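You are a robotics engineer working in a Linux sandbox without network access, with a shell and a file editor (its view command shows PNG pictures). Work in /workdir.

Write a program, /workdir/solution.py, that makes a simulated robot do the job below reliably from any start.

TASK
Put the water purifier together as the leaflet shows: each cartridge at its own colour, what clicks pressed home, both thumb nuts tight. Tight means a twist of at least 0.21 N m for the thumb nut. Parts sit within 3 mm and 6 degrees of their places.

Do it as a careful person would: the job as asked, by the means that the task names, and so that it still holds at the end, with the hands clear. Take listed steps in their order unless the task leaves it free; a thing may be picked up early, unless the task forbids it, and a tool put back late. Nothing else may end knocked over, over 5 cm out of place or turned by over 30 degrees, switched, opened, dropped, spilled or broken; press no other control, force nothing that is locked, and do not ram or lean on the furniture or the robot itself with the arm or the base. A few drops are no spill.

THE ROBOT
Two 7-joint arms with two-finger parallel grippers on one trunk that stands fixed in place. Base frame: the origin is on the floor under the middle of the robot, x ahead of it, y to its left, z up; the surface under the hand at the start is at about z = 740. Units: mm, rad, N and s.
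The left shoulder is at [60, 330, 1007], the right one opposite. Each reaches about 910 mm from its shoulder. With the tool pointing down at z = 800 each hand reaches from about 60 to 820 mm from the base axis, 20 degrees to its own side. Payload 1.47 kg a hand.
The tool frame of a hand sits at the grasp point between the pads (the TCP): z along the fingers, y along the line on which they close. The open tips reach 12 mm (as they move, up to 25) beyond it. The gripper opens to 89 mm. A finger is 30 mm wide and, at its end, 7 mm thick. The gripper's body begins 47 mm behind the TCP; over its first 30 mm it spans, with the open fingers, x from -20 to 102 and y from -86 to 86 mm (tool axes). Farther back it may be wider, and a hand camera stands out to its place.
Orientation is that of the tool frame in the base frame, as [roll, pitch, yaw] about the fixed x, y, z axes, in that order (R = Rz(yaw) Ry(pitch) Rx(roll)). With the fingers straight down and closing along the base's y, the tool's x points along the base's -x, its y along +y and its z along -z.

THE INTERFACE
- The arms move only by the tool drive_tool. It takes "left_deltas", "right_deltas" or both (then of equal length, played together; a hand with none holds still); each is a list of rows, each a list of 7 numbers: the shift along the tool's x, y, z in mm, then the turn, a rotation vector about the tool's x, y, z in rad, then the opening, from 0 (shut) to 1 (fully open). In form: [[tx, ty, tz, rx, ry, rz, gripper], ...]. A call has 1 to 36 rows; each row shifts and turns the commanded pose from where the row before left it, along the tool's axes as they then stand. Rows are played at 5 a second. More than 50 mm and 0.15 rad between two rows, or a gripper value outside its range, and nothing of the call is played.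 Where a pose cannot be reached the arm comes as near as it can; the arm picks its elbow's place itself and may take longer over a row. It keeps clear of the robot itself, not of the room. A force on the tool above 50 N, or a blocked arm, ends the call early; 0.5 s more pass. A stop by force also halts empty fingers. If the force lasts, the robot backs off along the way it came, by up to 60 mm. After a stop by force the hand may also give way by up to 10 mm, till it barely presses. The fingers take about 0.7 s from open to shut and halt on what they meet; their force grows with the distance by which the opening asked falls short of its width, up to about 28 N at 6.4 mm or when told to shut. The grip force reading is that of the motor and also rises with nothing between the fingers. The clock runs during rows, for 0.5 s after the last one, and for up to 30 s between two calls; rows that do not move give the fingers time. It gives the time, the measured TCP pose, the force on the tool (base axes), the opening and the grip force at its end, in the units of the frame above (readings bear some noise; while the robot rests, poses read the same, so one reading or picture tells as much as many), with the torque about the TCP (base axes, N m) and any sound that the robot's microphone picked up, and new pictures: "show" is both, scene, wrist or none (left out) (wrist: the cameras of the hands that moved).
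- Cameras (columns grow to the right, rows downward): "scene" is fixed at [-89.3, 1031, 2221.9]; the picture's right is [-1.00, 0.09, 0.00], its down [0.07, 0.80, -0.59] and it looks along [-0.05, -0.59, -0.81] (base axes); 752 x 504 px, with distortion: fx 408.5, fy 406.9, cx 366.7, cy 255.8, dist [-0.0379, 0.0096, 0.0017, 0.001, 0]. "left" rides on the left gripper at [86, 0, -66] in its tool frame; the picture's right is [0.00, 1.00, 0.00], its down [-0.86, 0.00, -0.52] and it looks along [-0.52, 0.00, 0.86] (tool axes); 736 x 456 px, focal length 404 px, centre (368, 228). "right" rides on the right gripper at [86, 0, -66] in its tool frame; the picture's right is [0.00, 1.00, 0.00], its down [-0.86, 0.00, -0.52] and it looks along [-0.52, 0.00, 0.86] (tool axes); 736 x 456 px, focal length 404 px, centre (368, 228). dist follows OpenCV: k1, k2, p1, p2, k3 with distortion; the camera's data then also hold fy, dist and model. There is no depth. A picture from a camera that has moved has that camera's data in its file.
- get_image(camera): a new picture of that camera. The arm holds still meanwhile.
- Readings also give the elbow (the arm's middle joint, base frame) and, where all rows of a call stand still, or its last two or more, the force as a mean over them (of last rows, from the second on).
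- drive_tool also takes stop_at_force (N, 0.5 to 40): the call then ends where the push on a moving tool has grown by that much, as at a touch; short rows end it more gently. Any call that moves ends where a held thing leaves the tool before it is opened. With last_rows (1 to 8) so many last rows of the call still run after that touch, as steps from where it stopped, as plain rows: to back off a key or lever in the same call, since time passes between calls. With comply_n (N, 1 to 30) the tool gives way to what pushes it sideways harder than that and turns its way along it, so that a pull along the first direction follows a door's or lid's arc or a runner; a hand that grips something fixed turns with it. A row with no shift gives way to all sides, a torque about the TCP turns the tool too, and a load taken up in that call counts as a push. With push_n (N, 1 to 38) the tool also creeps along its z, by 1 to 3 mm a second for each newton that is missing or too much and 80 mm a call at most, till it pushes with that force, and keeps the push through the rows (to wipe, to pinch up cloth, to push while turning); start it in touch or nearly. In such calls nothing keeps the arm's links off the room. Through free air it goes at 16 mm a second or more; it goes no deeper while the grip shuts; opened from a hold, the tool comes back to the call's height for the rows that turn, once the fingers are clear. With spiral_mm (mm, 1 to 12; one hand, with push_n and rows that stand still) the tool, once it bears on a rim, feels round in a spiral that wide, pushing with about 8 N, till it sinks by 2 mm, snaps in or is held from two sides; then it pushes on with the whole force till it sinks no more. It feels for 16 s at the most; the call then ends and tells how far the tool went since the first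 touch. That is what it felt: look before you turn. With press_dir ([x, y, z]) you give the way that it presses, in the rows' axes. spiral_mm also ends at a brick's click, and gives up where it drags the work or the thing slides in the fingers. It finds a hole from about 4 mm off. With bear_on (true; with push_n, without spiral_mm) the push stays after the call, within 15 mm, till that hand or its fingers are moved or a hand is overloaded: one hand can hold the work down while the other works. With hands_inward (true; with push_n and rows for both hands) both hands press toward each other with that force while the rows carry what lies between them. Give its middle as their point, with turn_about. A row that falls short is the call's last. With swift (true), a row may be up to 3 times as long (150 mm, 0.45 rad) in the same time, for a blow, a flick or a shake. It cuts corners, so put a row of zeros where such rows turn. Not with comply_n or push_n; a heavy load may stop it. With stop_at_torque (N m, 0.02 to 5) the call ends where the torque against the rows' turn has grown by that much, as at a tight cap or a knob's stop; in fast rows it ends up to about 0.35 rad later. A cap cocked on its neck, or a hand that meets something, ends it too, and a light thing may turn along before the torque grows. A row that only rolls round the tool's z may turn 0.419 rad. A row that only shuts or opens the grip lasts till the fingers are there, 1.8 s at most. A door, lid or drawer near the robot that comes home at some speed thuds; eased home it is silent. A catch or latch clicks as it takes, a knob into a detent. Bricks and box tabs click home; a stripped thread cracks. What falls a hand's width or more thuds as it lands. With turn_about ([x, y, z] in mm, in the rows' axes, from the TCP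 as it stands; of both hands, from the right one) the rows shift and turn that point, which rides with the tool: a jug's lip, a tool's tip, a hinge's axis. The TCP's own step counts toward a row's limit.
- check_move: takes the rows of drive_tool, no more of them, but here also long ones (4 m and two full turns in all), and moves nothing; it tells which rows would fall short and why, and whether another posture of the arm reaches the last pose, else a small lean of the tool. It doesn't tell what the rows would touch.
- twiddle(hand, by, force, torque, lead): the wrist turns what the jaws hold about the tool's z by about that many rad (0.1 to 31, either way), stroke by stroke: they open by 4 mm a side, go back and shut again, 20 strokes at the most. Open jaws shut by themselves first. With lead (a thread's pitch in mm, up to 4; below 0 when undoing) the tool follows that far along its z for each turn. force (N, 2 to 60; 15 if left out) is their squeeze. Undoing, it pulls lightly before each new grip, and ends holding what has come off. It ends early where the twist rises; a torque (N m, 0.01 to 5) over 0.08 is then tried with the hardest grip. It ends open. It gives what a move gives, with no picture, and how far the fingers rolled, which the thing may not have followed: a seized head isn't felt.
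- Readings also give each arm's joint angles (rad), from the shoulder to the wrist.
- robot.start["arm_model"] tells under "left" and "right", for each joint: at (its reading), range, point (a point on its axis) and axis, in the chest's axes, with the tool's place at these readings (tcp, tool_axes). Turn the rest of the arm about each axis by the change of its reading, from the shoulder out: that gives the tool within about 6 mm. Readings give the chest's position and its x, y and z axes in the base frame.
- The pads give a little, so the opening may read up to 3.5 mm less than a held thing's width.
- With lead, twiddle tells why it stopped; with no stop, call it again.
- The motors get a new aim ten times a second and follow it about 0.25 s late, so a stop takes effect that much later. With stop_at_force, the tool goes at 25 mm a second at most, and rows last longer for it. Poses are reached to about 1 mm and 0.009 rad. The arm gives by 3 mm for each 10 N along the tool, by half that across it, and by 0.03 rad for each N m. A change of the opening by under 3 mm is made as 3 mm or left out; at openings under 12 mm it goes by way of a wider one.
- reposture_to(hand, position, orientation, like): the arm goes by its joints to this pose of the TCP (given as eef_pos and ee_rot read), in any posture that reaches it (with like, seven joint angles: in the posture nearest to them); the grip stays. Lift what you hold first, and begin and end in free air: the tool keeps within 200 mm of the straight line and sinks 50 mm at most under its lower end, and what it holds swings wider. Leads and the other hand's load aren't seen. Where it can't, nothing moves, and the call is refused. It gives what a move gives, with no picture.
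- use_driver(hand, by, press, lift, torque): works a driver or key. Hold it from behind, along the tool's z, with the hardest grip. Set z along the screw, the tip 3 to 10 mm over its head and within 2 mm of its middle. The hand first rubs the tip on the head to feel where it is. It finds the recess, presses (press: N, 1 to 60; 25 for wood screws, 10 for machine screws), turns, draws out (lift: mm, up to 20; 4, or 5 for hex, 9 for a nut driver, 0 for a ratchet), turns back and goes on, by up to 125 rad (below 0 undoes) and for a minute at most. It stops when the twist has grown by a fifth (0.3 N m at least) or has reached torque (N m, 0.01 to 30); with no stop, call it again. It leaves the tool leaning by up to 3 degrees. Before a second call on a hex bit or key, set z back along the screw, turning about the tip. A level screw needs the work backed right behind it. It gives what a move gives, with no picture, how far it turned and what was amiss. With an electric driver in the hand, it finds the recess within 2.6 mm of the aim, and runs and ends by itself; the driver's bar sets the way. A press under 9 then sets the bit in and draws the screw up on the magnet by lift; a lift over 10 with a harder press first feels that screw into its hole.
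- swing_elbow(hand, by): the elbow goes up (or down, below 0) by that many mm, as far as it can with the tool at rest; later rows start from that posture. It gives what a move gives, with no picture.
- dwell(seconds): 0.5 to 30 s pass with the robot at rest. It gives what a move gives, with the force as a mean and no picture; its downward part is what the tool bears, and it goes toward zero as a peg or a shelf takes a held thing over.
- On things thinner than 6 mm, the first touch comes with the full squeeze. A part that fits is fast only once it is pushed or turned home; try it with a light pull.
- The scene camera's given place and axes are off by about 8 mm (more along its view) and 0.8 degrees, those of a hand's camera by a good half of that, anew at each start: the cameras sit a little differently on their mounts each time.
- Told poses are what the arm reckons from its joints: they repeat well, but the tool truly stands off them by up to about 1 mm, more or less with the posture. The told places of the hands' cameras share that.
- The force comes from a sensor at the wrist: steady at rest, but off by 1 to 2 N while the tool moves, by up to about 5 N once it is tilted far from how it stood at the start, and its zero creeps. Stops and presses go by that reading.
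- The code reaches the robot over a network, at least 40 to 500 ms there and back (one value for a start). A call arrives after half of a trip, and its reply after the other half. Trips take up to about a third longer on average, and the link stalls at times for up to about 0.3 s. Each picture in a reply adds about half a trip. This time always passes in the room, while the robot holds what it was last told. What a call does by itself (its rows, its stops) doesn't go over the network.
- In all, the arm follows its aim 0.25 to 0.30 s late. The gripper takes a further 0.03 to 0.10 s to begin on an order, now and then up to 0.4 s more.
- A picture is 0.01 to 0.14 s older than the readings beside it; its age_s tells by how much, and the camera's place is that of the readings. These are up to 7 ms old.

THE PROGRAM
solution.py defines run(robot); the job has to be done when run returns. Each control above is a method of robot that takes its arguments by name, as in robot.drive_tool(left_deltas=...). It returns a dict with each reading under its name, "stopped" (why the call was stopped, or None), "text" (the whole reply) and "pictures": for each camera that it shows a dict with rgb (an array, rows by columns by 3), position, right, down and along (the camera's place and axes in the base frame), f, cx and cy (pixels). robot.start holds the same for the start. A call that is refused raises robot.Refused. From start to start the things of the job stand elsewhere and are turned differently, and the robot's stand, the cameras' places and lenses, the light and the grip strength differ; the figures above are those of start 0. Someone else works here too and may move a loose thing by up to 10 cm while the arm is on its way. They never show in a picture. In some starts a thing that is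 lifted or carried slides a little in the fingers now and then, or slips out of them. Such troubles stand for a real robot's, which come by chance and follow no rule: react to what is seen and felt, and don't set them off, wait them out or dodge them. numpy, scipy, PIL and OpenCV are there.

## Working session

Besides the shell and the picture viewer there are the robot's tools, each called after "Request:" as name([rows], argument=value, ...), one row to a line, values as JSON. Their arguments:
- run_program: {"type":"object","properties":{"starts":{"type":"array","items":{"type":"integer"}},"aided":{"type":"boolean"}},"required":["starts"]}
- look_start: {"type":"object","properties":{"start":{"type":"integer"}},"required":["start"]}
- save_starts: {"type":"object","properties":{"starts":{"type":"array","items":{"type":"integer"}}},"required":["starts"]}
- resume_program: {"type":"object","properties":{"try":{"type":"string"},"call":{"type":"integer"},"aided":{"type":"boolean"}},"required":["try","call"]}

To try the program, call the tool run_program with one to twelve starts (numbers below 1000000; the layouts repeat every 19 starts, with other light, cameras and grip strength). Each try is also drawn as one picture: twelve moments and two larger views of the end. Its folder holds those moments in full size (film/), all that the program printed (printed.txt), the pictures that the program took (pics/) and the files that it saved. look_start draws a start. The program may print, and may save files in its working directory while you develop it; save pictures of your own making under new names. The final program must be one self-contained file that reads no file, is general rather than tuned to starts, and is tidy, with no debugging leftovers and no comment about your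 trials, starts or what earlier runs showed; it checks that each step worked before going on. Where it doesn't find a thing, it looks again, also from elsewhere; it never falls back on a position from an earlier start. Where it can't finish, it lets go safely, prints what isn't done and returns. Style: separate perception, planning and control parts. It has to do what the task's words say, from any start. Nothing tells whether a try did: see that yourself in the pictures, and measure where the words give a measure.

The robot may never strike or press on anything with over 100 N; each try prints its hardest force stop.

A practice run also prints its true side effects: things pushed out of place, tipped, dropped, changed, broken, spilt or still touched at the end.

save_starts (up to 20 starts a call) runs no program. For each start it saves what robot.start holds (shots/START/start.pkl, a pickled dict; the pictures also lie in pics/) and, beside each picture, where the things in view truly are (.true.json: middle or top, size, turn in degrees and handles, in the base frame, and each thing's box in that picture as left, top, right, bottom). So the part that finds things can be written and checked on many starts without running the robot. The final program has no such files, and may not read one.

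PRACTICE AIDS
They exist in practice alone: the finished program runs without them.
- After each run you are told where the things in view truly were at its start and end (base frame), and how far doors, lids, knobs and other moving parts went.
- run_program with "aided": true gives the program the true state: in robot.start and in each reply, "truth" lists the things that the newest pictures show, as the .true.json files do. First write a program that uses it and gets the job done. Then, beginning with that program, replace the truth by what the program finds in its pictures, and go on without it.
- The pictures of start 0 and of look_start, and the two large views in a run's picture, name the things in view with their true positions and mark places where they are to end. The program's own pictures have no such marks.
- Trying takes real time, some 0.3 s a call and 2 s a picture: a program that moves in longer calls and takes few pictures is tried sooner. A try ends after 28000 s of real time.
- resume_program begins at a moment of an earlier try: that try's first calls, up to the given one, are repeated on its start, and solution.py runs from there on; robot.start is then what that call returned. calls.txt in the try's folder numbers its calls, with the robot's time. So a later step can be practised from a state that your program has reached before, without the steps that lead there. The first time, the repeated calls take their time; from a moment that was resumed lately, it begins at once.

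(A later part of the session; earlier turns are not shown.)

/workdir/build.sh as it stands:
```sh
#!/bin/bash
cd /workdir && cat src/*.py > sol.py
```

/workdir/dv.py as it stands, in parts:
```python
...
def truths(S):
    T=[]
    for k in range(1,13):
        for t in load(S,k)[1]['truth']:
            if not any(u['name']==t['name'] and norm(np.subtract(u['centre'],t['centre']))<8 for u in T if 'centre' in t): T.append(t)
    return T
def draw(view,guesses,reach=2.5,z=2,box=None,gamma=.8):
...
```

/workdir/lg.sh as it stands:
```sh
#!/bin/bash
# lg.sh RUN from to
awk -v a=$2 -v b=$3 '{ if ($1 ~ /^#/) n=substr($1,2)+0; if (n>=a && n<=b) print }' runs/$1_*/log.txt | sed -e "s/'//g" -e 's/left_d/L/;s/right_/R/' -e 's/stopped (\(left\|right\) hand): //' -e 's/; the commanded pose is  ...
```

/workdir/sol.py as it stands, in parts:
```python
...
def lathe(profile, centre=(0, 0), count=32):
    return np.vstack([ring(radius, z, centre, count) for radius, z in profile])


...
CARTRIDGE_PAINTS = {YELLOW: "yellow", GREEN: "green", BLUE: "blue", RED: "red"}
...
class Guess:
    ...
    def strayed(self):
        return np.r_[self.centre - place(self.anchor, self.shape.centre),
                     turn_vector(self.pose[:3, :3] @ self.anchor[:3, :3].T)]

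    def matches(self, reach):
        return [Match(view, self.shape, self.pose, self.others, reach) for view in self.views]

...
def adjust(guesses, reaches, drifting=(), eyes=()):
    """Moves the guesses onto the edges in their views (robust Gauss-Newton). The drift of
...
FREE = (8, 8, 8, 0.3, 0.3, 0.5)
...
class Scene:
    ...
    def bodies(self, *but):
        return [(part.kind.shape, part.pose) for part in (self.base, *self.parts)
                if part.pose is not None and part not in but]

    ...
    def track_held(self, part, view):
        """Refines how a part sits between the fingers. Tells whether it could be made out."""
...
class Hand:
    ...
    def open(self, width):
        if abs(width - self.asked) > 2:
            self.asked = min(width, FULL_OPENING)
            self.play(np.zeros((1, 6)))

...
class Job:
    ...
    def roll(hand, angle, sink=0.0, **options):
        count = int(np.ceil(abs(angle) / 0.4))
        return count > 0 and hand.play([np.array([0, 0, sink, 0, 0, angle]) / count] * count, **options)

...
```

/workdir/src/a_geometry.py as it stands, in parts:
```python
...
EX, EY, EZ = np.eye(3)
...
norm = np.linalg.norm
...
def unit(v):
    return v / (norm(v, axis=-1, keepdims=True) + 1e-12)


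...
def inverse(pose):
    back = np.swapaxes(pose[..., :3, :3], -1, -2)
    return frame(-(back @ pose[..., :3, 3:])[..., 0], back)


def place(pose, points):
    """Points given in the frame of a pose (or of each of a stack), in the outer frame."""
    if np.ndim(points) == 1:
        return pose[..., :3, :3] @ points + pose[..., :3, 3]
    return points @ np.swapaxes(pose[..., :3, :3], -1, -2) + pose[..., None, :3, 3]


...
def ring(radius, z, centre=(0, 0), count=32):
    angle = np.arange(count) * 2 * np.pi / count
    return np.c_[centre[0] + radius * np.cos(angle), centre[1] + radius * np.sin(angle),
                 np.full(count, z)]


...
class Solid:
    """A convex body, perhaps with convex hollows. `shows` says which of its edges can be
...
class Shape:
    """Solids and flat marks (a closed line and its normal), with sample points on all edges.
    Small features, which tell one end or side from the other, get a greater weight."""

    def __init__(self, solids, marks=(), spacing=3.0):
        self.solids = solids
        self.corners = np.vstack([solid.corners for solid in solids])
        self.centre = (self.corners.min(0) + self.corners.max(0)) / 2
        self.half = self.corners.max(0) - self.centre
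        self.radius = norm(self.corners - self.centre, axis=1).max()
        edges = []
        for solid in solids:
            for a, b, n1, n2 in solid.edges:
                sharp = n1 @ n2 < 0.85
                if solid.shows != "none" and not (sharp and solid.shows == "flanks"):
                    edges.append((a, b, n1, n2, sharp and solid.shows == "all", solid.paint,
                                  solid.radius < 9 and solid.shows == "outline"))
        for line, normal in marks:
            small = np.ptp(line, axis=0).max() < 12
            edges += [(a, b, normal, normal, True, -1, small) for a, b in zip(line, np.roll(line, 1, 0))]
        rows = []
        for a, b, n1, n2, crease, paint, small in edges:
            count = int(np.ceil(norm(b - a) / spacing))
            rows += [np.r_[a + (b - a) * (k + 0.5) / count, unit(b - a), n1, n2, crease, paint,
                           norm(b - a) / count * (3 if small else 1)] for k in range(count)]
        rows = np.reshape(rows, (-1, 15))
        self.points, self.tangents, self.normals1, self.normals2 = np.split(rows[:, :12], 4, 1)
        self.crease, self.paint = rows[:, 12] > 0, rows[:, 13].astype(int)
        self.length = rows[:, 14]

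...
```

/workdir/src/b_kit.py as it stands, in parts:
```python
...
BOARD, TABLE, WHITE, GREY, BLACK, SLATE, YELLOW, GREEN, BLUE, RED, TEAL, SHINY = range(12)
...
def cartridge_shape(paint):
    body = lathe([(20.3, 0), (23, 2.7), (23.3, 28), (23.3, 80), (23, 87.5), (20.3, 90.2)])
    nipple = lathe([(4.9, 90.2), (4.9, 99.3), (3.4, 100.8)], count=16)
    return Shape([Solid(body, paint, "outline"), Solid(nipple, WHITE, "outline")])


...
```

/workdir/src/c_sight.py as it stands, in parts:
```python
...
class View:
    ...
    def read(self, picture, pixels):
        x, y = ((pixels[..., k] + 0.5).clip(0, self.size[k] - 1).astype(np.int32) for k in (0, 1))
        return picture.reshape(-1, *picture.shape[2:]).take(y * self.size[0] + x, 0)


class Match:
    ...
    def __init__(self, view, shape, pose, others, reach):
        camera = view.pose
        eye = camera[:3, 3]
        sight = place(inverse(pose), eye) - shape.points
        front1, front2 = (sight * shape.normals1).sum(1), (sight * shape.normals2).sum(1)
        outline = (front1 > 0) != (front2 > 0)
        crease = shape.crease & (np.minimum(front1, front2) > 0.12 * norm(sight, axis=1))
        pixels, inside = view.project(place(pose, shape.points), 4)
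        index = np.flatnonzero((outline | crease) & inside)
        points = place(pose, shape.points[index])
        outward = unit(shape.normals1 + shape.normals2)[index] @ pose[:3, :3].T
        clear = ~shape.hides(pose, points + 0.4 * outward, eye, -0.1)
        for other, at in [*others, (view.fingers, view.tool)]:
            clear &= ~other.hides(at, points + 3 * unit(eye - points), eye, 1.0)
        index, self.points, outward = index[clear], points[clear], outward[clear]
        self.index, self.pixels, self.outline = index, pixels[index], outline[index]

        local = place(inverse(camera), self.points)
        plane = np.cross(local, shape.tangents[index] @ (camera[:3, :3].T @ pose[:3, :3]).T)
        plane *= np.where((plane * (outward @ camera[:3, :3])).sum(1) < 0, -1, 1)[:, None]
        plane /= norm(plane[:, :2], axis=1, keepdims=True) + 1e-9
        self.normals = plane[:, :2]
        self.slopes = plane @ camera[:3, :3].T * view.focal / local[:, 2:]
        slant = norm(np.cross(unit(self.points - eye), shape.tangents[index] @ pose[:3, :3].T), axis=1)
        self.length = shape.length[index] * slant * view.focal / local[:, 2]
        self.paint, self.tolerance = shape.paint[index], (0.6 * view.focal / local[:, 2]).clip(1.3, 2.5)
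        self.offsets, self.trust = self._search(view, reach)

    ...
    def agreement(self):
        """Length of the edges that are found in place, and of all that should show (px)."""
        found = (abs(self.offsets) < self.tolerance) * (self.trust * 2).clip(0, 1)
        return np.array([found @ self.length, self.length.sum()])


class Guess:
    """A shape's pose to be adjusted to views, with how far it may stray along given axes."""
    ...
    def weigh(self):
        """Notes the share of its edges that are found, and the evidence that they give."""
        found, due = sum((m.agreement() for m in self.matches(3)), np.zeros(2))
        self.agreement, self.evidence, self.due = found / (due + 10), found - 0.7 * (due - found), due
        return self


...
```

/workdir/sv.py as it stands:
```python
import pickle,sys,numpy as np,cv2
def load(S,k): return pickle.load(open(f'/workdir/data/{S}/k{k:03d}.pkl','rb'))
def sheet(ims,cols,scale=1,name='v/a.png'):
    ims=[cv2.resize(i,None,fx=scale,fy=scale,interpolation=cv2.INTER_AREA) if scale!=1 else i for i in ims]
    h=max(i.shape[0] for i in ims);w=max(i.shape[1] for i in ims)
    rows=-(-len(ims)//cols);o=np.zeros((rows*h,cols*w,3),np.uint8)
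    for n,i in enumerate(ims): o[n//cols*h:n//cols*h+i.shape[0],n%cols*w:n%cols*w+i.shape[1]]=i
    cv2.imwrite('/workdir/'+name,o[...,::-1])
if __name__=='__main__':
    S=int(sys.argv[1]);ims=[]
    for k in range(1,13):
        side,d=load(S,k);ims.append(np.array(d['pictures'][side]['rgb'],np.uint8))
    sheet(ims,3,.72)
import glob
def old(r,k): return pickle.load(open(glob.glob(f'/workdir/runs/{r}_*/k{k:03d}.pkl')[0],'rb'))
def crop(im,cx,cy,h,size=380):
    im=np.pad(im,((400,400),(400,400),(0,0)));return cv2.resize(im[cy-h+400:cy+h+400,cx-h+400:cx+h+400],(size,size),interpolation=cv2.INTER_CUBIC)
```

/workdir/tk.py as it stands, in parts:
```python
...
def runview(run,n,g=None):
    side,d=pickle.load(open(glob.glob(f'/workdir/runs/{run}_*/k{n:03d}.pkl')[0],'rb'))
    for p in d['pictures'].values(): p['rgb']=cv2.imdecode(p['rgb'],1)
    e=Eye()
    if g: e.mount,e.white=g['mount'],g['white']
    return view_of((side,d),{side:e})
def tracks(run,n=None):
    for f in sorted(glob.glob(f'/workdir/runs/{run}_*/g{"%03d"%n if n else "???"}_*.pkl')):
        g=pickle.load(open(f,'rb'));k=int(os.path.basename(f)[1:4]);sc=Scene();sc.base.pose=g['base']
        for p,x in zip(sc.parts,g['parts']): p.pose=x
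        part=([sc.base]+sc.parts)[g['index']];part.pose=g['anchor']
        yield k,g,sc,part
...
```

View /workdir/v/a.png

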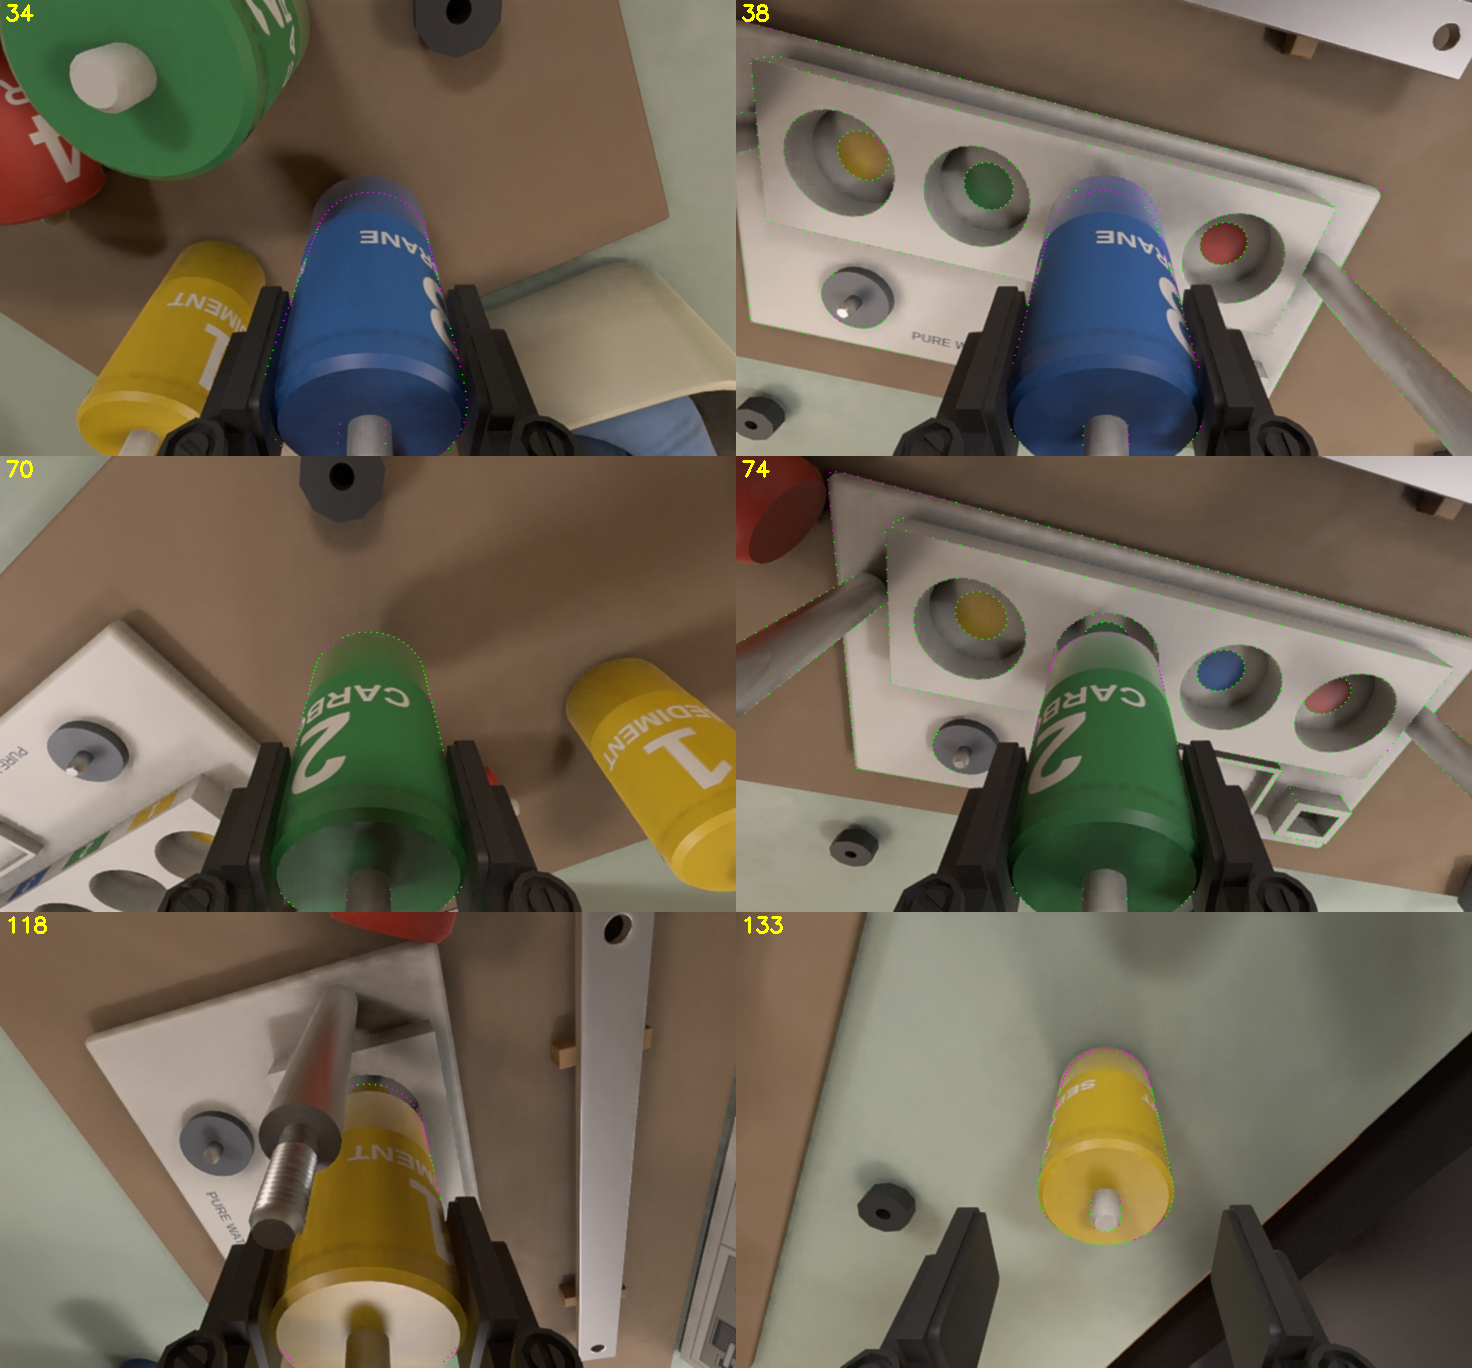

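```bash
cd /workdir && head -c 1500 runs/021_*/calls.txt; echo; ./lg.sh 021 27 48 190
```

```text
1 3.2 s reposture_to
2 8.0 s reposture_to
3 8.8 s drive_tool
4 12.8 s reposture_to
5 13.7 s drive_tool
6 18.7 s reposture_to
7 19.6 s drive_tool
8 22.6 s reposture_to
9 23.4 s drive_tool
10 24.9 s reposture_to
11 25.8 s drive_tool
12 28.2 s reposture_to
13 29.0 s drive_tool
14 31.2 s reposture_to
15 34.4 s reposture_to
16 36.0 s drive_tool
17 40.0 s reposture_to
18 40.8 s drive_tool
19 45.9 s reposture_to
20 46.7 s drive_tool
21 49.3 s reposture_to
22 50.2 s drive_tool
23 51.7 s reposture_to
24 52.5 s drive_tool
25 55.3 s reposture_to
26 56.1 s drive_tool
27 81.5 s drive_tool
28 83.7 s reposture_to
29 86.5 s reposture_to
30 87.3 s drive_tool
31 90.6 s drive_tool
32 92.4 s drive_tool
33 94.0 s drive_tool
34 94.9 s drive_tool
35 97.4 s drive_tool
36 101.6 s reposture_to
37 103.8 s drive_tool
38 104.6 s drive_tool
39 105.9 s drive_tool
40 106.8 s drive_tool
41 108.1 s drive_tool
42 108.9 s drive_tool
43 110.1 s drive_tool
44 110.9 s drive_tool
45 112.6 s drive_tool
46 114.7 s drive_tool
47 117.2 s drive_tool
48 119.0 s drive_tool
49 119.9 s drive_tool
50 121.8 s drive_tool
51 123.7 s reposture_to
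52 124.7 s drive_tool
53 127.3 s drive_tool
54 128.3 s drive_tool
55 129.8 s drive_tool
56 130.6 s drive_tool
57 133.1 s reposture_to
58 136.2 s reposture_to
59 137.1 s drive_tool
60 139.0 s reposture_to
61 139.8 s drive_tool
62 147.4 s reposture_to
63 151.7 s reposture_to
64 152.7 s drive_tool
65 153.8 s drive_tool
66 154.6 s drive_tool
67 157.9 s drive_tool
68 159.7 s drive_tool
69 16
  #27 t81.5 drive {L: 1x[0,0,0,0,0,0,0.73]} -> [279.6,449.9,1080.1] F [0,0.1,-0.1] Tz 0 w 64.8
     route [[648,-208,973],[280,-450,1080]] cpu 0.1
  #28 t83.7 repos {positi: [280,-450,1080],like: [-0.5,-0.78,0,2.36,0,1.56,-0.5]} -> [279.4,-450.3,1079.7] F [0.3,0.2,0.1] Tz 0 w 88.8 q [-0.48,-0.78,-0.01,2.36,-0,1.56,-0.5]
     route [[280,450,1080],[605,385,878]] cpu 0.1
  #29 t86.5 repos {positi: [604.99,384.8,877.85],like: [-0.1,0.35,-0,1.85,-0,0.94,-2.19]} -> [604.9,384.4,877.5] F [0,0.3,0.1] Tz 0 w 64.8 q [-0.12,0.35,0.02,1.85,-0,0.94,-2.19]
  #30 t87.3 drive {L: 1x[0,0,0,0,0,0,0.73],show: wrist} -> [604.7,384.7,877.7] F [0.1,0.3,-0.1] Tz 0 w 64.8
     track blue cartridge agree 0.73 due 770 shift [0.49 0.1  0.43] turn [ 0.5  -0.49 -0.61] at [605.48 384.95 799.63]
  #31 t90.6 drive {L: 13x[0.02,-0.03,3.8,-0,-0,0,0.73],stop_a: 6} -> [604.5,385.6,828.2] F [-0.4,0.2,0.1] Tz 0 w 64.8
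  #32 t92.4 drive {L: 1x[0,0,0,0,0,0,0]} -> [604.8,384.8,828.8] F [0.2,0.1,0] Tz 0 w 45.6
  #33 t94 drive {L: 5x[-0.08,-0,-5,0,0,0,0],stop_a: 12} -> [605.6,384.8,853.6] F [-0.3,0.3,-1.7] Tz 0 w 45.6
  #34 t94.9 drive {L: 1x[0,0,0,0,0,0,0],show: wrist} -> [605.6,384.9,853.3] F [-0.1,0.2,-1.8] Tz 0 w 45.6
     track blue cartridge agree 0.41 due 659 shift [ 0.74 -0.1  -2.32] turn [-1.56 -8.21 -0.27] at [605.61 384.7  826.43]
     route [[536,378,963],[579,65,980]] cpu 0.7
  #35 t97.4 drive {L: 5x[8.02,11.18,-22.1,-0,0,-0,0]} -> [535.9,377.5,963.8] F [-0.1,0.5,-1] Tz -0.01 w 45.6
  #36 t101.6 repos {positi: [578.78,64.55,979.71],like: [0.57,0.31,-0.06,1.64,-0.11,1.12,0.81]} -> [578.4,64.6,979.7] F [-0.4,0.2,-0.8] Tz 0 w 45.6 q [0.52,0.31,-0,1.63,-0.13,1.12,0.82]
  #37 t103.8 drive {L: 7x[5.2,7.13,16.43,-0,0,-0,0]} -> [641.7,32.8,870.5] F [-0.2,0.1,-1.3] Tz -0.01 w 45.6
  #38 t104.6 drive {L: 1x[0,0,0,0,0,0,0],show: wrist} -> [641.7,32.8,869.8] F [-0.2,0.1,-1.1] Tz 0 w 45.6
     track blue cartridge agree 0.46 due 638 shift [-1.45 -0.14  1.26] turn [1.88 1.67 0.15] at [644.64  34.58 841.88]
     track base agree 0.95 due 4110 shift [-0.22  0.15  0.21] turn [-0.03  0.02 -0.02] at [608.46  64.73 823.32]
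  #39 t105.9 drive {L: 1x[0.89,-0.89,2.52,-0.03,-0.03,-0,0]} -> [643,33.9,868] F [-0.5,0,-0.8] Tz 0 w 45.6
  #40 t106.8 drive {L: 1x[0,0,0,0,0,0,0],show: wrist} -> [643,34,868] F [-0.2,0,-0.9] Tz 0 w 45.6
     track blue cartridge agree 0.48 due 525 shift [-0.7   0.15  0.33] turn [ 0.28  2.91 -0.05] at [644.76  34.39 839.56]
     track base agree 0.95 due 3905 shift [-0.03 -0.31  0.18] turn [-0.01 -0.02  0.01] at [608.43  64.42 823.5 ]
  #41 t108.1 drive {L: 1x[1.69,-0.13,0.07,-0.01,-0.05,-0,0]} -> [644.2,34.8,867.9] F [0,0.5,-1.3] Tz -0.01 w 45.6
  #42 t108.9 drive {L: 1x[0,0,0,0,0,0,0],show: wrist} -> [644.1,34.8,867.8] F [-0.1,0.2,-1.3] Tz -0.01 w 45.6
     track blue cartridge agree 0.43 due 575 shift [ 0.02 -0.19  0.15] turn [ 0.16 -1.4  -0.14] at [644.34  34.78 839.16]
     track base agree 0.96 due 4022 shift [ 0.03  0.21 -0.06] turn [-0.02  0.02 -0.02] at [608.46  64.63 823.44]
  #43 t110.1 drive {L: 1x[-0.42,0.25,3.09,-0,0.03,0,0]} -> [644.3,33.6,864.7] F [-0.1,0.3,-1] Tz 0 w 45.6
  #44 t110.9 drive {L: 1x[-0.41,-0.95,3.47,-0.01,0,-0,0]} -> [644.2,34.9,861.4] F [-0.2,0.3,-1.1] Tz 0 w 45.6
  #45 t112.6 drive {L: 13x[-0.19,0,1.85,0,-0,0,0],stop_a: 5,comply: 3} -> [643.8,35.1,856.5] F [0.1,-0.1,0.2] Tz 0 w 45.6 q  ["stopped in row 6 (left hand): FORCE; the commanded pose now lie
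  #46 t114.7 drive {L: 9x[-0.35,-0.09,3.62,0,0,0,0],stop_a: 28,comply: 3} -> [644.5,34.4,854.3] F [-0.1,0.3,-0.8] Tz 0 w 45.2 q  ["stopped in row 8 (left hand): FORCE; the commanded pose now
  #47 t117.2 drive {L: 9x[-0.39,-0.13,3.57,0,0,0,0],stop_a: 34,comply: 3} -> [641.1,33.5,849.9] F [-0.5,0.3,-0.5] Tz -0.01 w 45.2 q  ["stopped in row 9 (left hand): FORCE; the commanded pose
  #48 t119 drive {L: 6x[0.85,0.04,-3.65,0.01,-0.01,-0,0],stop_a: 10} -> [645.1,34.1,871.8] F [0.2,0.5,-1.2] Tz -0.01 w 45.2
```

```bash
cd /workdir && python - <<'E'
import re
def sub(f,a,b):
    s=open(f).read();assert s.count(a)==1,(f,a,s.count(a));open(f,'w').write(s.replace(a,b))
sub('src/a_geometry.py','''    """Solids and flat marks (a closed line and its normal), with sample points on all edges.
    Small features, which tell one end or side from the other, get a greater weight."""

    def __init__(self, solids, marks=(), spacing=3.0):''','''    """Solids and marks (a closed line and its normals), with sample points on all edges.
    Faint marks show in some lights only. Small features, which tell one end or side from
    the other, get a greater weight."""

    def __init__(self, solids, marks=(), faint=(), spacing=3.0):''')
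sub('src/a_geometry.py','''solid.radius < 9 and solid.shows == "outline"))
        for line, normal in marks:
            small = np.ptp(line, axis=0).max() < 12
            edges += [(a, b, normal, normal, True, -1, small) for a, b in zip(line, np.roll(line, 1, 0))]
        rows = []
        for a, b, n1, n2, crease, paint, small in edges:
            count = int(np.ceil(norm(b - a) / spacing))
            rows += [np.r_[a + (b - a) * (k + 0.5) / count, unit(b - a), n1, n2, crease, paint,
                           norm(b - a) / count * (3 if small else 1)] for k in range(count)]
        rows = np.reshape(rows, (-1, 15))
        self.points, self.tangents, self.normals1, self.normals2 = np.split(rows[:, :12], 4, 1)
        self.crease, self.paint = rows[:, 12] > 0, rows[:, 13].astype(int)
        self.length = rows[:, 14]''','''False, solid.radius < 9 and solid.shows == "outline"))
        for k, (line, normals) in enumerate([*marks, *faint]):
            small = np.ptp(line, axis=0).max() < 12
            edges += [(a, b, normal, normal, True, -1, k >= len(marks), small) for a, b, normal
                      in zip(line, np.roll(line, 1, 0), np.broadcast_to(normals, line.shape))]
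        rows = []
        for a, b, n1, n2, *traits, small in edges:
            count = int(np.ceil(norm(b - a) / spacing))
            rows += [np.r_[a + (b - a) * (k + 0.5) / count, unit(b - a), n1, n2, traits,
                           norm(b - a) / count * (3 if small else 1)] for k in range(count)]
        rows = np.reshape(rows, (-1, 16))
        self.points, self.tangents, self.normals1, self.normals2 = np.split(rows[:, :12], 4, 1)
        self.crease, self.paint, self.faint = rows[:, 12] > 0, rows[:, 13].astype(int), rows[:, 14] > 0
        self.length = rows[:, 15]''')
sub('src/b_kit.py','''    return Shape([Solid(body, paint, "outline"), Solid(nipple, WHITE, "outline")])''','''    shape = Shape([Solid(body, paint, "outline"), Solid(nipple, WHITE, "outline")],
                  faint=[(ring(23.3, 28), ring(1, 0)), (ring(23, 87.5), ring(0.92, 0.38)), (ring(20.3, 90.2), EZ)])
    glossy_foot = (shape.points[:, 2] < 28) & ~shape.faint
    shape.paint[glossy_foot] = SHINY
    return shape''')
sub('src/c_sight.py','''        self.paint, self.tolerance = shape.paint[index], (0.6 * view.focal / local[:, 2]).clip(1.3, 2.5)
''','''        self.paint, self.faint = shape.paint[index], shape.faint[index]
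        self.tolerance = (0.6 * view.focal / local[:, 2]).clip(1.3, 2.5)
''')
sub('src/c_sight.py','''np.array([found @ self.length, self.length.sum()])''','''np.array([found, np.where(self.faint, found, 1)]) @ self.length''')
E
./build.sh; cat > t8.py <<'E'
from tk import *
run=sys.argv[1];ims=[];want=[int(a) for a in sys.argv[2:]]
last=None
for k,g,sc,part in tracks(run):
    if part is sc.base or abs(g['slack'][1]-0.6)>1e-6: continue
    v=runview(run,k,g)
    rel=inverse(v.tool)@part.pose
    if not os.path.exists(glob.glob(f'/workdir/runs/{run}_*')[0]+f'/g{k:03d}_base.pkl') and (last is None or k-last[0]>5 or True) and (last is None or k-last[0]>9): pass
    else: part.pose=v.tool@last[1]
    a=inverse(v.tool)@part.pose
    t=time.time();ok=sc.track_held(part,v);r=inverse(v.tool)@part.pose;last=(k,r)
    G=Guess(part.kind.shape,part.pose,[v],sc.bodies(part),FREE).weigh()
    f=lambda r:np.r_[place(r,part.kind.middle),np.degrees(np.arctan2(r[:2,2],-r[2,2]))]
    print(k,part.kind.name[:5],ok,'from',f(a),'to',f(r),'agree %.2f due %.0f t %.1f'%(G.agreement,G.due,time.time()-t))
    if k in want: ims.append(draw(v,[G],z=2,reach=3)[100:,400:1072])
if ims: sheet(ims,3,.7)
E
python t8.py 021 34 38 74 118 207 319
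```

```text
34 blue  True from [-0.12  0.   34.48 -0.   -0.  ] to [ 1.74  0.12 33.39  0.32  0.19] agree 0.85 due 930 t 0.0
38 blue  True from [ 1.74  0.12 33.39  0.32  0.19] to [-0.77 -0.33 33.78  1.65  0.69] agree 0.76 due 957 t 0.0
40 blue  True from [-0.77 -0.33 33.78  1.65  0.69] to [-0.98 -0.09 33.56  1.61  0.66] agree 0.76 due 977 t 0.0
42 blue  True from [-0.98 -0.09 33.56  1.61  0.66] to [-1.95 -0.17 35.15 -3.89 -0.09] agree 0.89 due 853 t 0.1
49 blue  True from [-1.95 -0.17 35.15 -3.89 -0.09] to [ -1.81   0.1   33.44 -13.22  -1.04] agree 0.85 due 749 t 0.2
70 green True from [ 0.85 -0.   34.08 -0.    0.  ] to [ 0.6  -0.21 34.36 -0.34 -0.18] agree 0.88 due 850 t 0.0
74 green True from [ 0.6  -0.21 34.36 -0.34 -0.18] to [-0.33  0.4  34.17  1.94 -0.13] agree 0.78 due 1005 t 0.0
90 blue  True from [-0.08  0.   33.52  0.    0.  ] to [ 0.72  0.21 33.01  0.22 -0.33] agree 0.89 due 930 t 0.0
93 blue  True from [ 0.72  0.21 33.01  0.22 -0.33] to [-2.4   0.46 34.52 -3.22 -0.34] agree 0.80 due 975 t 0.1
114 yello True from [-0.31 -0.   33.53  0.   -0.  ] to [ 0.64 -0.08 33.07  1.16 -0.47] agree 0.79 due 929 t 0.0
118 yello True from [ 0.64 -0.08 33.07  1.16 -0.47] to [-1.45  0.17 32.22 -1.74 -0.42] agree 0.82 due 695 t 0.1
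137 yello True from [-0.78 -0.   34.61  0.   -0.  ] to [-1.37  0.64 33.75  2.19 -0.19] agree 0.78 due 1068 t 0.0
140 yello True from [-1.37  0.64 33.75  2.19 -0.19] to [-1.62  0.11 34.56 -3.22  0.4 ] agree 0.81 due 628 t 0.1
159 blue  True from [-0.17 -0.   34.69 -0.   -0.  ] to [ 0.82  0.4  33.62  0.45 -0.24] agree 0.84 due 928 t 0.0
162 blue  True from [ 0.82  0.4  33.62  0.45 -0.24] to [-2.38  0.37 35.49 -3.97 -0.48] agree 0.88 due 866 t 0.1
183 blue  True from [ 0.36 -0.   33.7   0.    0.  ] to [ 0.68  0.29 33.41 -0.33 -0.24] agree 0.84 due 933 t 0.0
186 blue  True from [ 0.68  0.29 33.41 -0.33 -0.24] to [ 0.63  0.15 33.81 -0.32 -0.11] agree 0.86 due 935 t 0.0
207 blue  True from [ 0.83 -0.   33.94  0.   -0.  ] to [ 2.75  0.38 32.69 -0.02 -0.26] agree 0.82 due 929 t 0.0
210 blue  True from [ 2.75  0.38 32.69 -0.02 -0.26] to [-0.21  0.36 38.07 -3.82  0.16] agree 0.79 due 1037 t 0.0
212 blue  True from [-0.21  0.36 38.07 -3.82  0.16] to [-0.19  0.23 37.83 -3.84  0.14] agree 0.83 due 1027 t 0.0
238 yello True from [ 0.11  0.   33.82 -0.   -0.  ] to [-2.23 -0.14 34.84 -3.44 -0.41] agree 0.80 due 962 t 0.1
255 yello True from [-0.49  0.   34.14  0.    0.  ] to [-0.72 -0.38 34.16 -5.62 -0.5 ] agree 0.78 due 983 t 0.1
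258 yello True from [-0.72 -0.38 34.16 -5.62 -0.5 ] to [-1.78 -0.04 34.49 -5.56 -0.03] agree 0.87 due 753 t 0.0
260 yello True from [-1.78 -0.04 34.49 -5.56 -0.03] to [-1.54  0.15 35.05 -5.84  0.15] agree 0.78 due 780 t 0.0
267 yello True from [-1.54  0.15 35.05 -5.84  0.15] to [ 1.92 -0.41 30.77 -3.87  0.71] agree 0.78 due 685 t 0.0
288 blue  True from [-6.53  0.   35.45 10.    0.  ] to [-5.75  0.04 33.95 11.6  -0.08] agree 0.75 due 937 t 0.0
292 blue  True from [-5.75  0.04 33.95 11.6  -0.08] to [-6.58 -0.2  34.13 10.84 -0.29] agree 0.74 due 1168 t 0.3
294 blue  True from [-6.58 -0.2  34.13 10.84 -0.29] to [-5.31 -0.05 33.68 14.97 -0.39] agree 0.71 due 1258 t 0.3
319 yello True from [ 12.07  -0.    30.18 -32.    -0.  ] to [ 10.98   0.15  30.06 -34.82   0.48] agree 0.77 due 914 t 0.0
323 yello True from [ 10.98   0.15  30.06 -34.82   0.48] to [ 14.09  -0.18  30.85 -17.67   0.83] agree 0.61 due 877 t 0.3
325 yello True from [ 14.09  -0.18  30.85 -17.67   0.83] to [ 14.03  -0.51  30.41 -19.82   0.59] agree 0.71 due 733 t 0.3
346 blue  True from [  4.46  -0.    34.6  -32.    -0.  ] to [  6.6   -0.16  36.08 -24.95  -2.1 ] agree 0.65 due 1162 t 0.3
366 blue  True from [-0.26  0.   32.74  0.    0.  ] to [ 0.75  0.24 32.23  0.4  -0.22] agree 0.82 due 881 t 0.0
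369 blue  True from [ 0.75  0.24 32.23  0.4  -0.22] to [-2.18  0.4  33.4  -3.52 -0.03] agree 0.78 due 968 t 0.1
388 blue  True from [-0.37 -0.   33.21 -0.   -0.  ] to [ 0.97  0.03 32.48  0.03 -0.48] agree 0.76 due 925 t 0.0
405 blue  True from [-0.24 -0.   33.98  0.   -0.  ] to [ 0.48  0.03 33.08  1.19 -0.12] agree 0.89 due 906 t 0.0
408 blue  True from [ 0.48  0.03 33.08  1.19 -0.12] to [-2.7   0.36 35.09 -3.28 -0.05] agree 0.87 due 835 t 0.1
410 blue  True from [-2.7   0.36 35.09 -3.28 -0.05] to [-2.87  0.33 35.05 -3.32 -0.08] agree 0.87 due 838 t 0.0
412 blue  True from [-2.87  0.33 35.05 -3.32 -0.08] to [-2.5   0.15 35.5  -3.26  0.07] agree 0.88 due 841 t 0.0
433 blue  True from [ 0.19 -0.   34.4   0.   -0.  ] to [ 0.35  0.19 33.8   0.18  0.12] agree 0.85 due 942 t 0.0
436 blue  True from [ 0.35  0.19 33.8   0.18  0.12] to [-1.13  0.16 34.02  2.59 -0.69] agree 0.75 due 992 t 0.3
```

View /workdir/v/a.png

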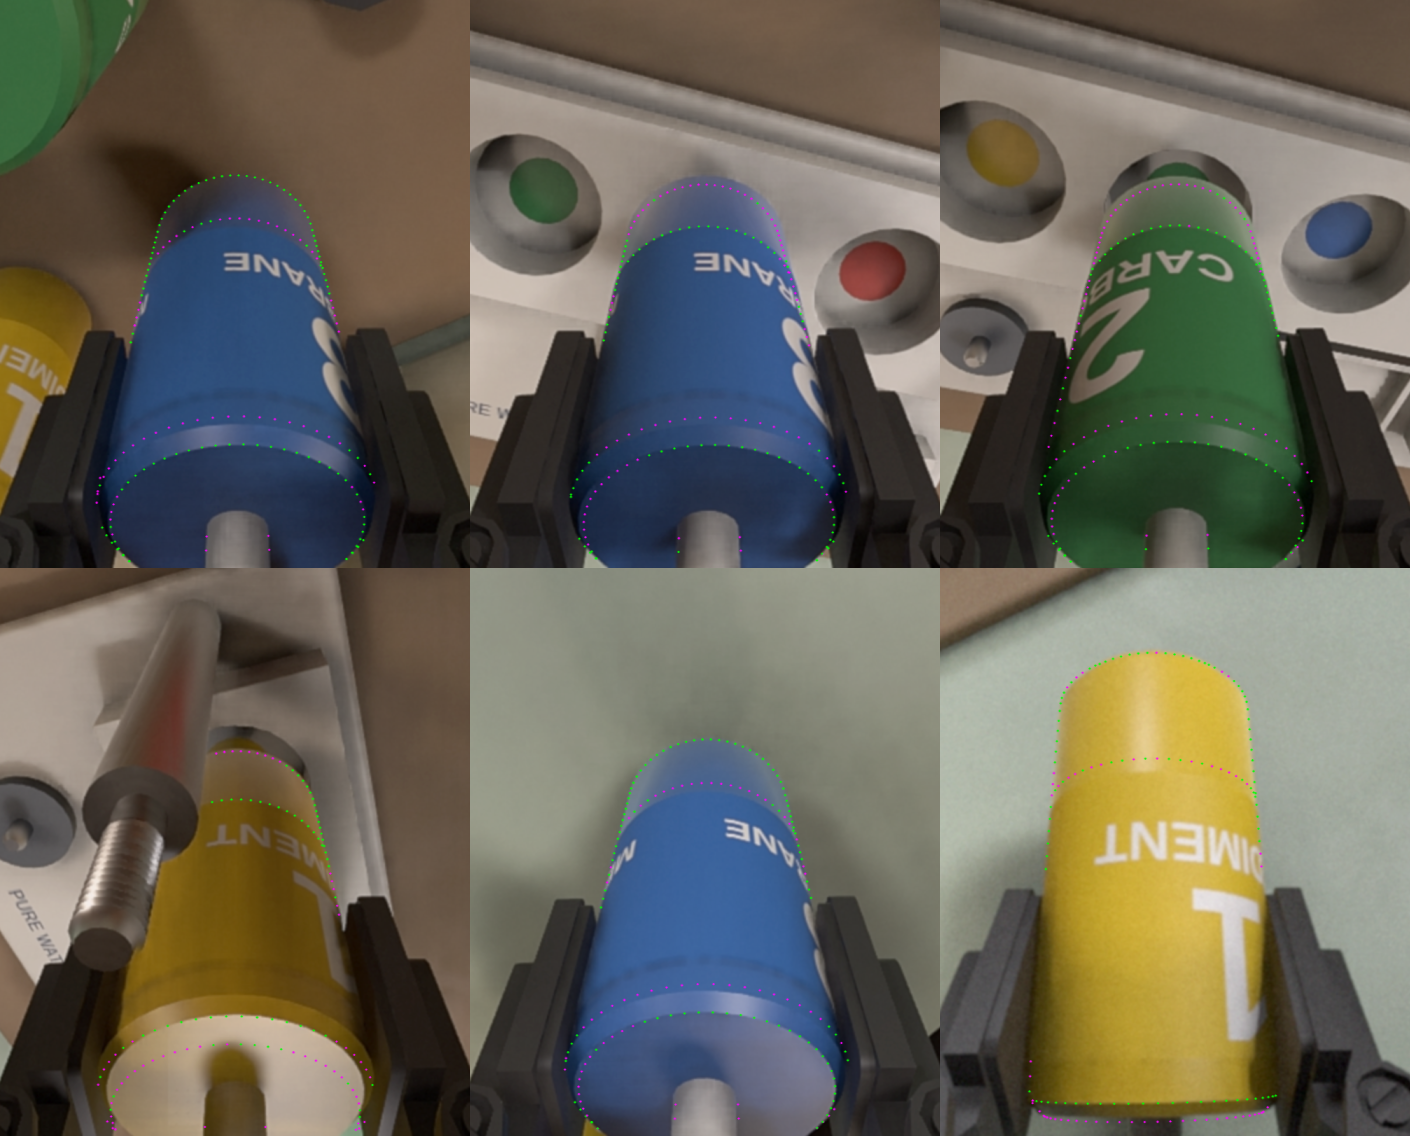

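```bash
cd /workdir && cat > t9.py <<'E'
from tk import *
import sol
D=[]
for k,g,sc,part in tracks('021'):
    if part is sc.base: continue
    held=abs(g['slack'][1]-0.6)<1e-6
    if (held and k in(34,70,90,114,159,183,207,319,366,388,405,433,288)) or g['slack'][0]==2 and not held:
        D.append((k,held,runview('021',k,g),sc.bodies(part),part.pose,part.kind.paint))
def shape(p,paint):
    rf,rl,zl,zc,rc,zt,zb,rb=p
    body = lathe([(rb, 0), (rf, zb), (rl, zl), (rl, 80), (rf, zc), (rc, zt)])
    nipple = lathe([(4.9, zt), (4.9, 99.3), (3.4, 100.8)], count=16)
    s=Shape([Solid(body, paint, "outline"), Solid(nipple, WHITE, "outline")],faint=[(ring(rl, zl), ring(1, 0)), (ring(rf, zc), ring(0.92, 0.38)), (ring(rc, zt), EZ)])
    s.paint[(s.points[:, 2] < zl) & ~s.faint]=SHINY;return s
def score(p,show=False):
    S={c:shape(p,c) for c in CARTRIDGE_PAINTS};tot=0
    for k,held,v,o,pose,c in D:
        g=Guess(S[c],pose,[v],o,(2,.6,1.5,.02,.03,.02) if held else (2,2,.6,.01,.01,.05),v.tool[:3,:3] if held else np.eye(3));adjust([g],(10,7,5,3.5,3,2.5))
        m=g.matches(4)[0];e=(m.length*(m.trust*2).clip(0,1)*np.exp(-(m.offsets/1.5)**2)).sum();tot+=e
        if show: print(k,held,round(e),g.strayed()[:3]@(v.tool[:3,:3] if held else np.eye(3)),np.degrees(g.strayed()[3:]@v.tool[:3,:3]))
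    return tot
p=np.array([23,23.3,30,88.3,20.6,90.2,2.2,20.6]);best=score(p);print(best)
for step in (.8,.4,.2):
    for i in range(8):
        for sg in (1,-1):
            while True:
                q=p.copy();q[i]+=sg*step*(.4 if i<2 else 1)
                if q[0]>q[1]: break
                s=score(q)
                if s<=best: break
                p,best=q,s
    print(step,p,best,flush=True)
score(p,True)
E
OMP_NUM_THREADS=1 timeout 550 python t9.py
```

```text
27630.008317037737
0.8 [22.68 22.98 31.6  88.3  20.6  90.2   3.   19.8 ] 31600.647921533604
0.4 [22.68 22.98 32.   88.3  20.6  90.2   3.8  19.4 ] 31974.226479049754
0.2 [22.6 22.9 32.4 88.3 20.6 90.2  4.4 18.8] 32483.182913666187
30 False 1296 [-0.52 -1.54  1.77] [ 0.09 -0.23 -0.72]
34 True 986 [ 2.36  0.11 -0.88] [0.19 0.64 0.06]
66 False 1169 [-1.18  0.74  1.74] [ 0.12 -0.33  0.51]
70 True 978 [ 1.17 -0.21 -0.01] [-0.18  0.19 -0.34]
86 False 1251 [ 0.45 -0.21  1.9 ] [-0.03 -0.27  1.19]
90 True 1090 [ 2.15  0.22 -0.68] [-0.34 -0.33 -0.17]
110 False 1162 [0.99 0.82 1.88] [ 0.09 -0.39  0.55]
114 True 885 [ 1.46 -0.15 -0.13] [-0.43 -0.14  0.04]
133 False 1221 [ 0.55 -0.7   1.5 ] [ 0.01 -0.16  0.73]
155 False 1306 [-1.09 -3.11  2.26] [-0.2   1.93  0.81]
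159 True 1001 [ 1.62  0.32 -0.99] [-0.3   0.46  0.26]
179 False 1249 [ 0.14 -1.76  1.72] [ 0.   -0.16  0.16]
183 True 1020 [ 1.68  0.28 -0.53] [-0.23  0.16  0.34]
203 False 1259 [ 0.17 -1.24  1.85] [ 0.03 -0.21 -0.89]
207 True 1003 [ 2.61  0.21 -1.22] [-0.54  0.79 -0.09]
233 False 1173 [-1.73 -1.46  1.65] [ 2.12  0.68 -0.06]
251 False 1189 [ 1.1  -3.24  1.85] [1.91 2.91 1.18]
284 False 911 [-0.31  0.63  1.6 ] [-0.31  0.09 -1.27]
288 True 804 [ 1.79  0.08 -0.76] [-0.08  0.23 -0.01]
315 False 966 [-0.61 -0.02  1.39] [ 0.15 -0.27  0.09]
319 True 833 [ 0.68  0.26 -0.8 ] [ 0.46  1.5  -0.06]
342 False 899 [-0.23  0.22  1.91] [-0.05 -0.23  0.12]
362 False 1270 [ 0.54 -1.09  1.64] [ 0.02 -0.12 -1.19]
366 True 907 [ 1.91  0.37 -0.81] [0.03 0.25 0.04]
384 False 1239 [ 0.72 -1.11  1.57] [ 0.08 -0.13 -0.78]
388 True 962 [ 2.11  0.14 -0.86] [-0.26  0.69  0.07]
401 False 1267 [0.99 0.71 1.52] [-0.05 -0.22  0.33]
405 True 971 [ 1.2  -0.01 -0.56] [-0.14 -0.21  0.02]
429 False 1234 [-1.37 -1.16  1.71] [ 0.08 -0.12  0.16]
433 True 981 [ 1.58  0.22 -0.91] [ 0.12 -0.34 -0.08]
```

```bash
cd /workdir && python - <<'E'
from dv import *
for t in truths(25): print({k:(np.round(v,1).tolist() if k in('centre','size') else v) for k,v in t.items() if k in('name','centre','size')})
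E
cat > t10.py <<'E'
from tk import *
ims=[]
for k in (315,319,342,30):
    for _,g,sc,part in tracks('021',k):
        v=runview('021',k,g);G=Guess(part.kind.shape,part.pose,[v],sc.bodies(part),FREE);adjust([G],(7,5,3,2.5))
        im=draw(v,[G],z=4,reach=3,box=700);ims.append(im)
sheet(ims,2)
E
python t10.py
```

```text
{'name': 'clamp bar', 'centre': [755.0, 65.0, 764.0], 'size': [308.0, 26.0, 6.0]}
{'name': 'drip grid', 'centre': [524.0, -266.0, 759.0], 'size': [75.0, 53.0, 21.0]}
{'name': 'sediment cartridge', 'centre': [695.0, 385.0, 799.0], 'size': [46.0, 46.0, 101.0]}
{'name': 'carbon cartridge', 'centre': [605.0, 300.0, 799.0], 'size': [46.0, 46.0, 101.0]}
{'name': 'membrane cartridge', 'centre': [605.0, 385.0, 799.0], 'size': [46.0, 46.0, 101.0]}
{'name': 'mineral cartridge', 'centre': [694.0, 273.0, 772.0], 'size': [46.0, 46.0, 101.0]}
{'name': 'link piece', 'centre': [772.0, -308.0, 759.0], 'size': [86.0, 24.0, 20.0]}
{'name': 'link piece', 'centre': [712.0, -210.0, 759.0], 'size': [86.0, 24.0, 20.0]}
{'name': 'thumb nut', 'centre': [434.0, 231.0, 747.0], 'size': [30.0, 30.0, 15.0]}
{'name': 'thumb nut', 'centre': [539.0, 335.0, 756.0], 'size': [30.0, 30.0, 15.0]}
{'name': 'spout', 'centre': [605.0, -250.0, 800.0], 'size': [89.0, 18.0, 106.0]}
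{'name': 'flow knob', 'centre': [666.0, -316.0, 760.0], 'size': [32.0, 32.0, 22.0]}
{'name': 'purifier base', 'centre': [609.0, 65.0, 823.0], 'size': [310.0, 163.0, 148.0]}
{'name': 'brown purifier board', 'centre': [655.0, 65.0, 751.0], 'size': [820.0, 340.0, 23.0]}
{'name': 'purifier leaflet', 'centre': [928.0, 65.0, 873.0], 'size': [420.0, 193.0, 265.0]}
{'name': 'beige platter board', 'centre': [680.0, 275.0, 604.0], 'size': [820.0, 340.0, 9.0]}
{'name': 'blue shorts', 'centre': [620.0, 591.0, 777.0]}
{'name': 'washing basket', 'centre': [640.0, 598.0, 780.0], 'size': [290.0, 216.0, 80.0]}
```

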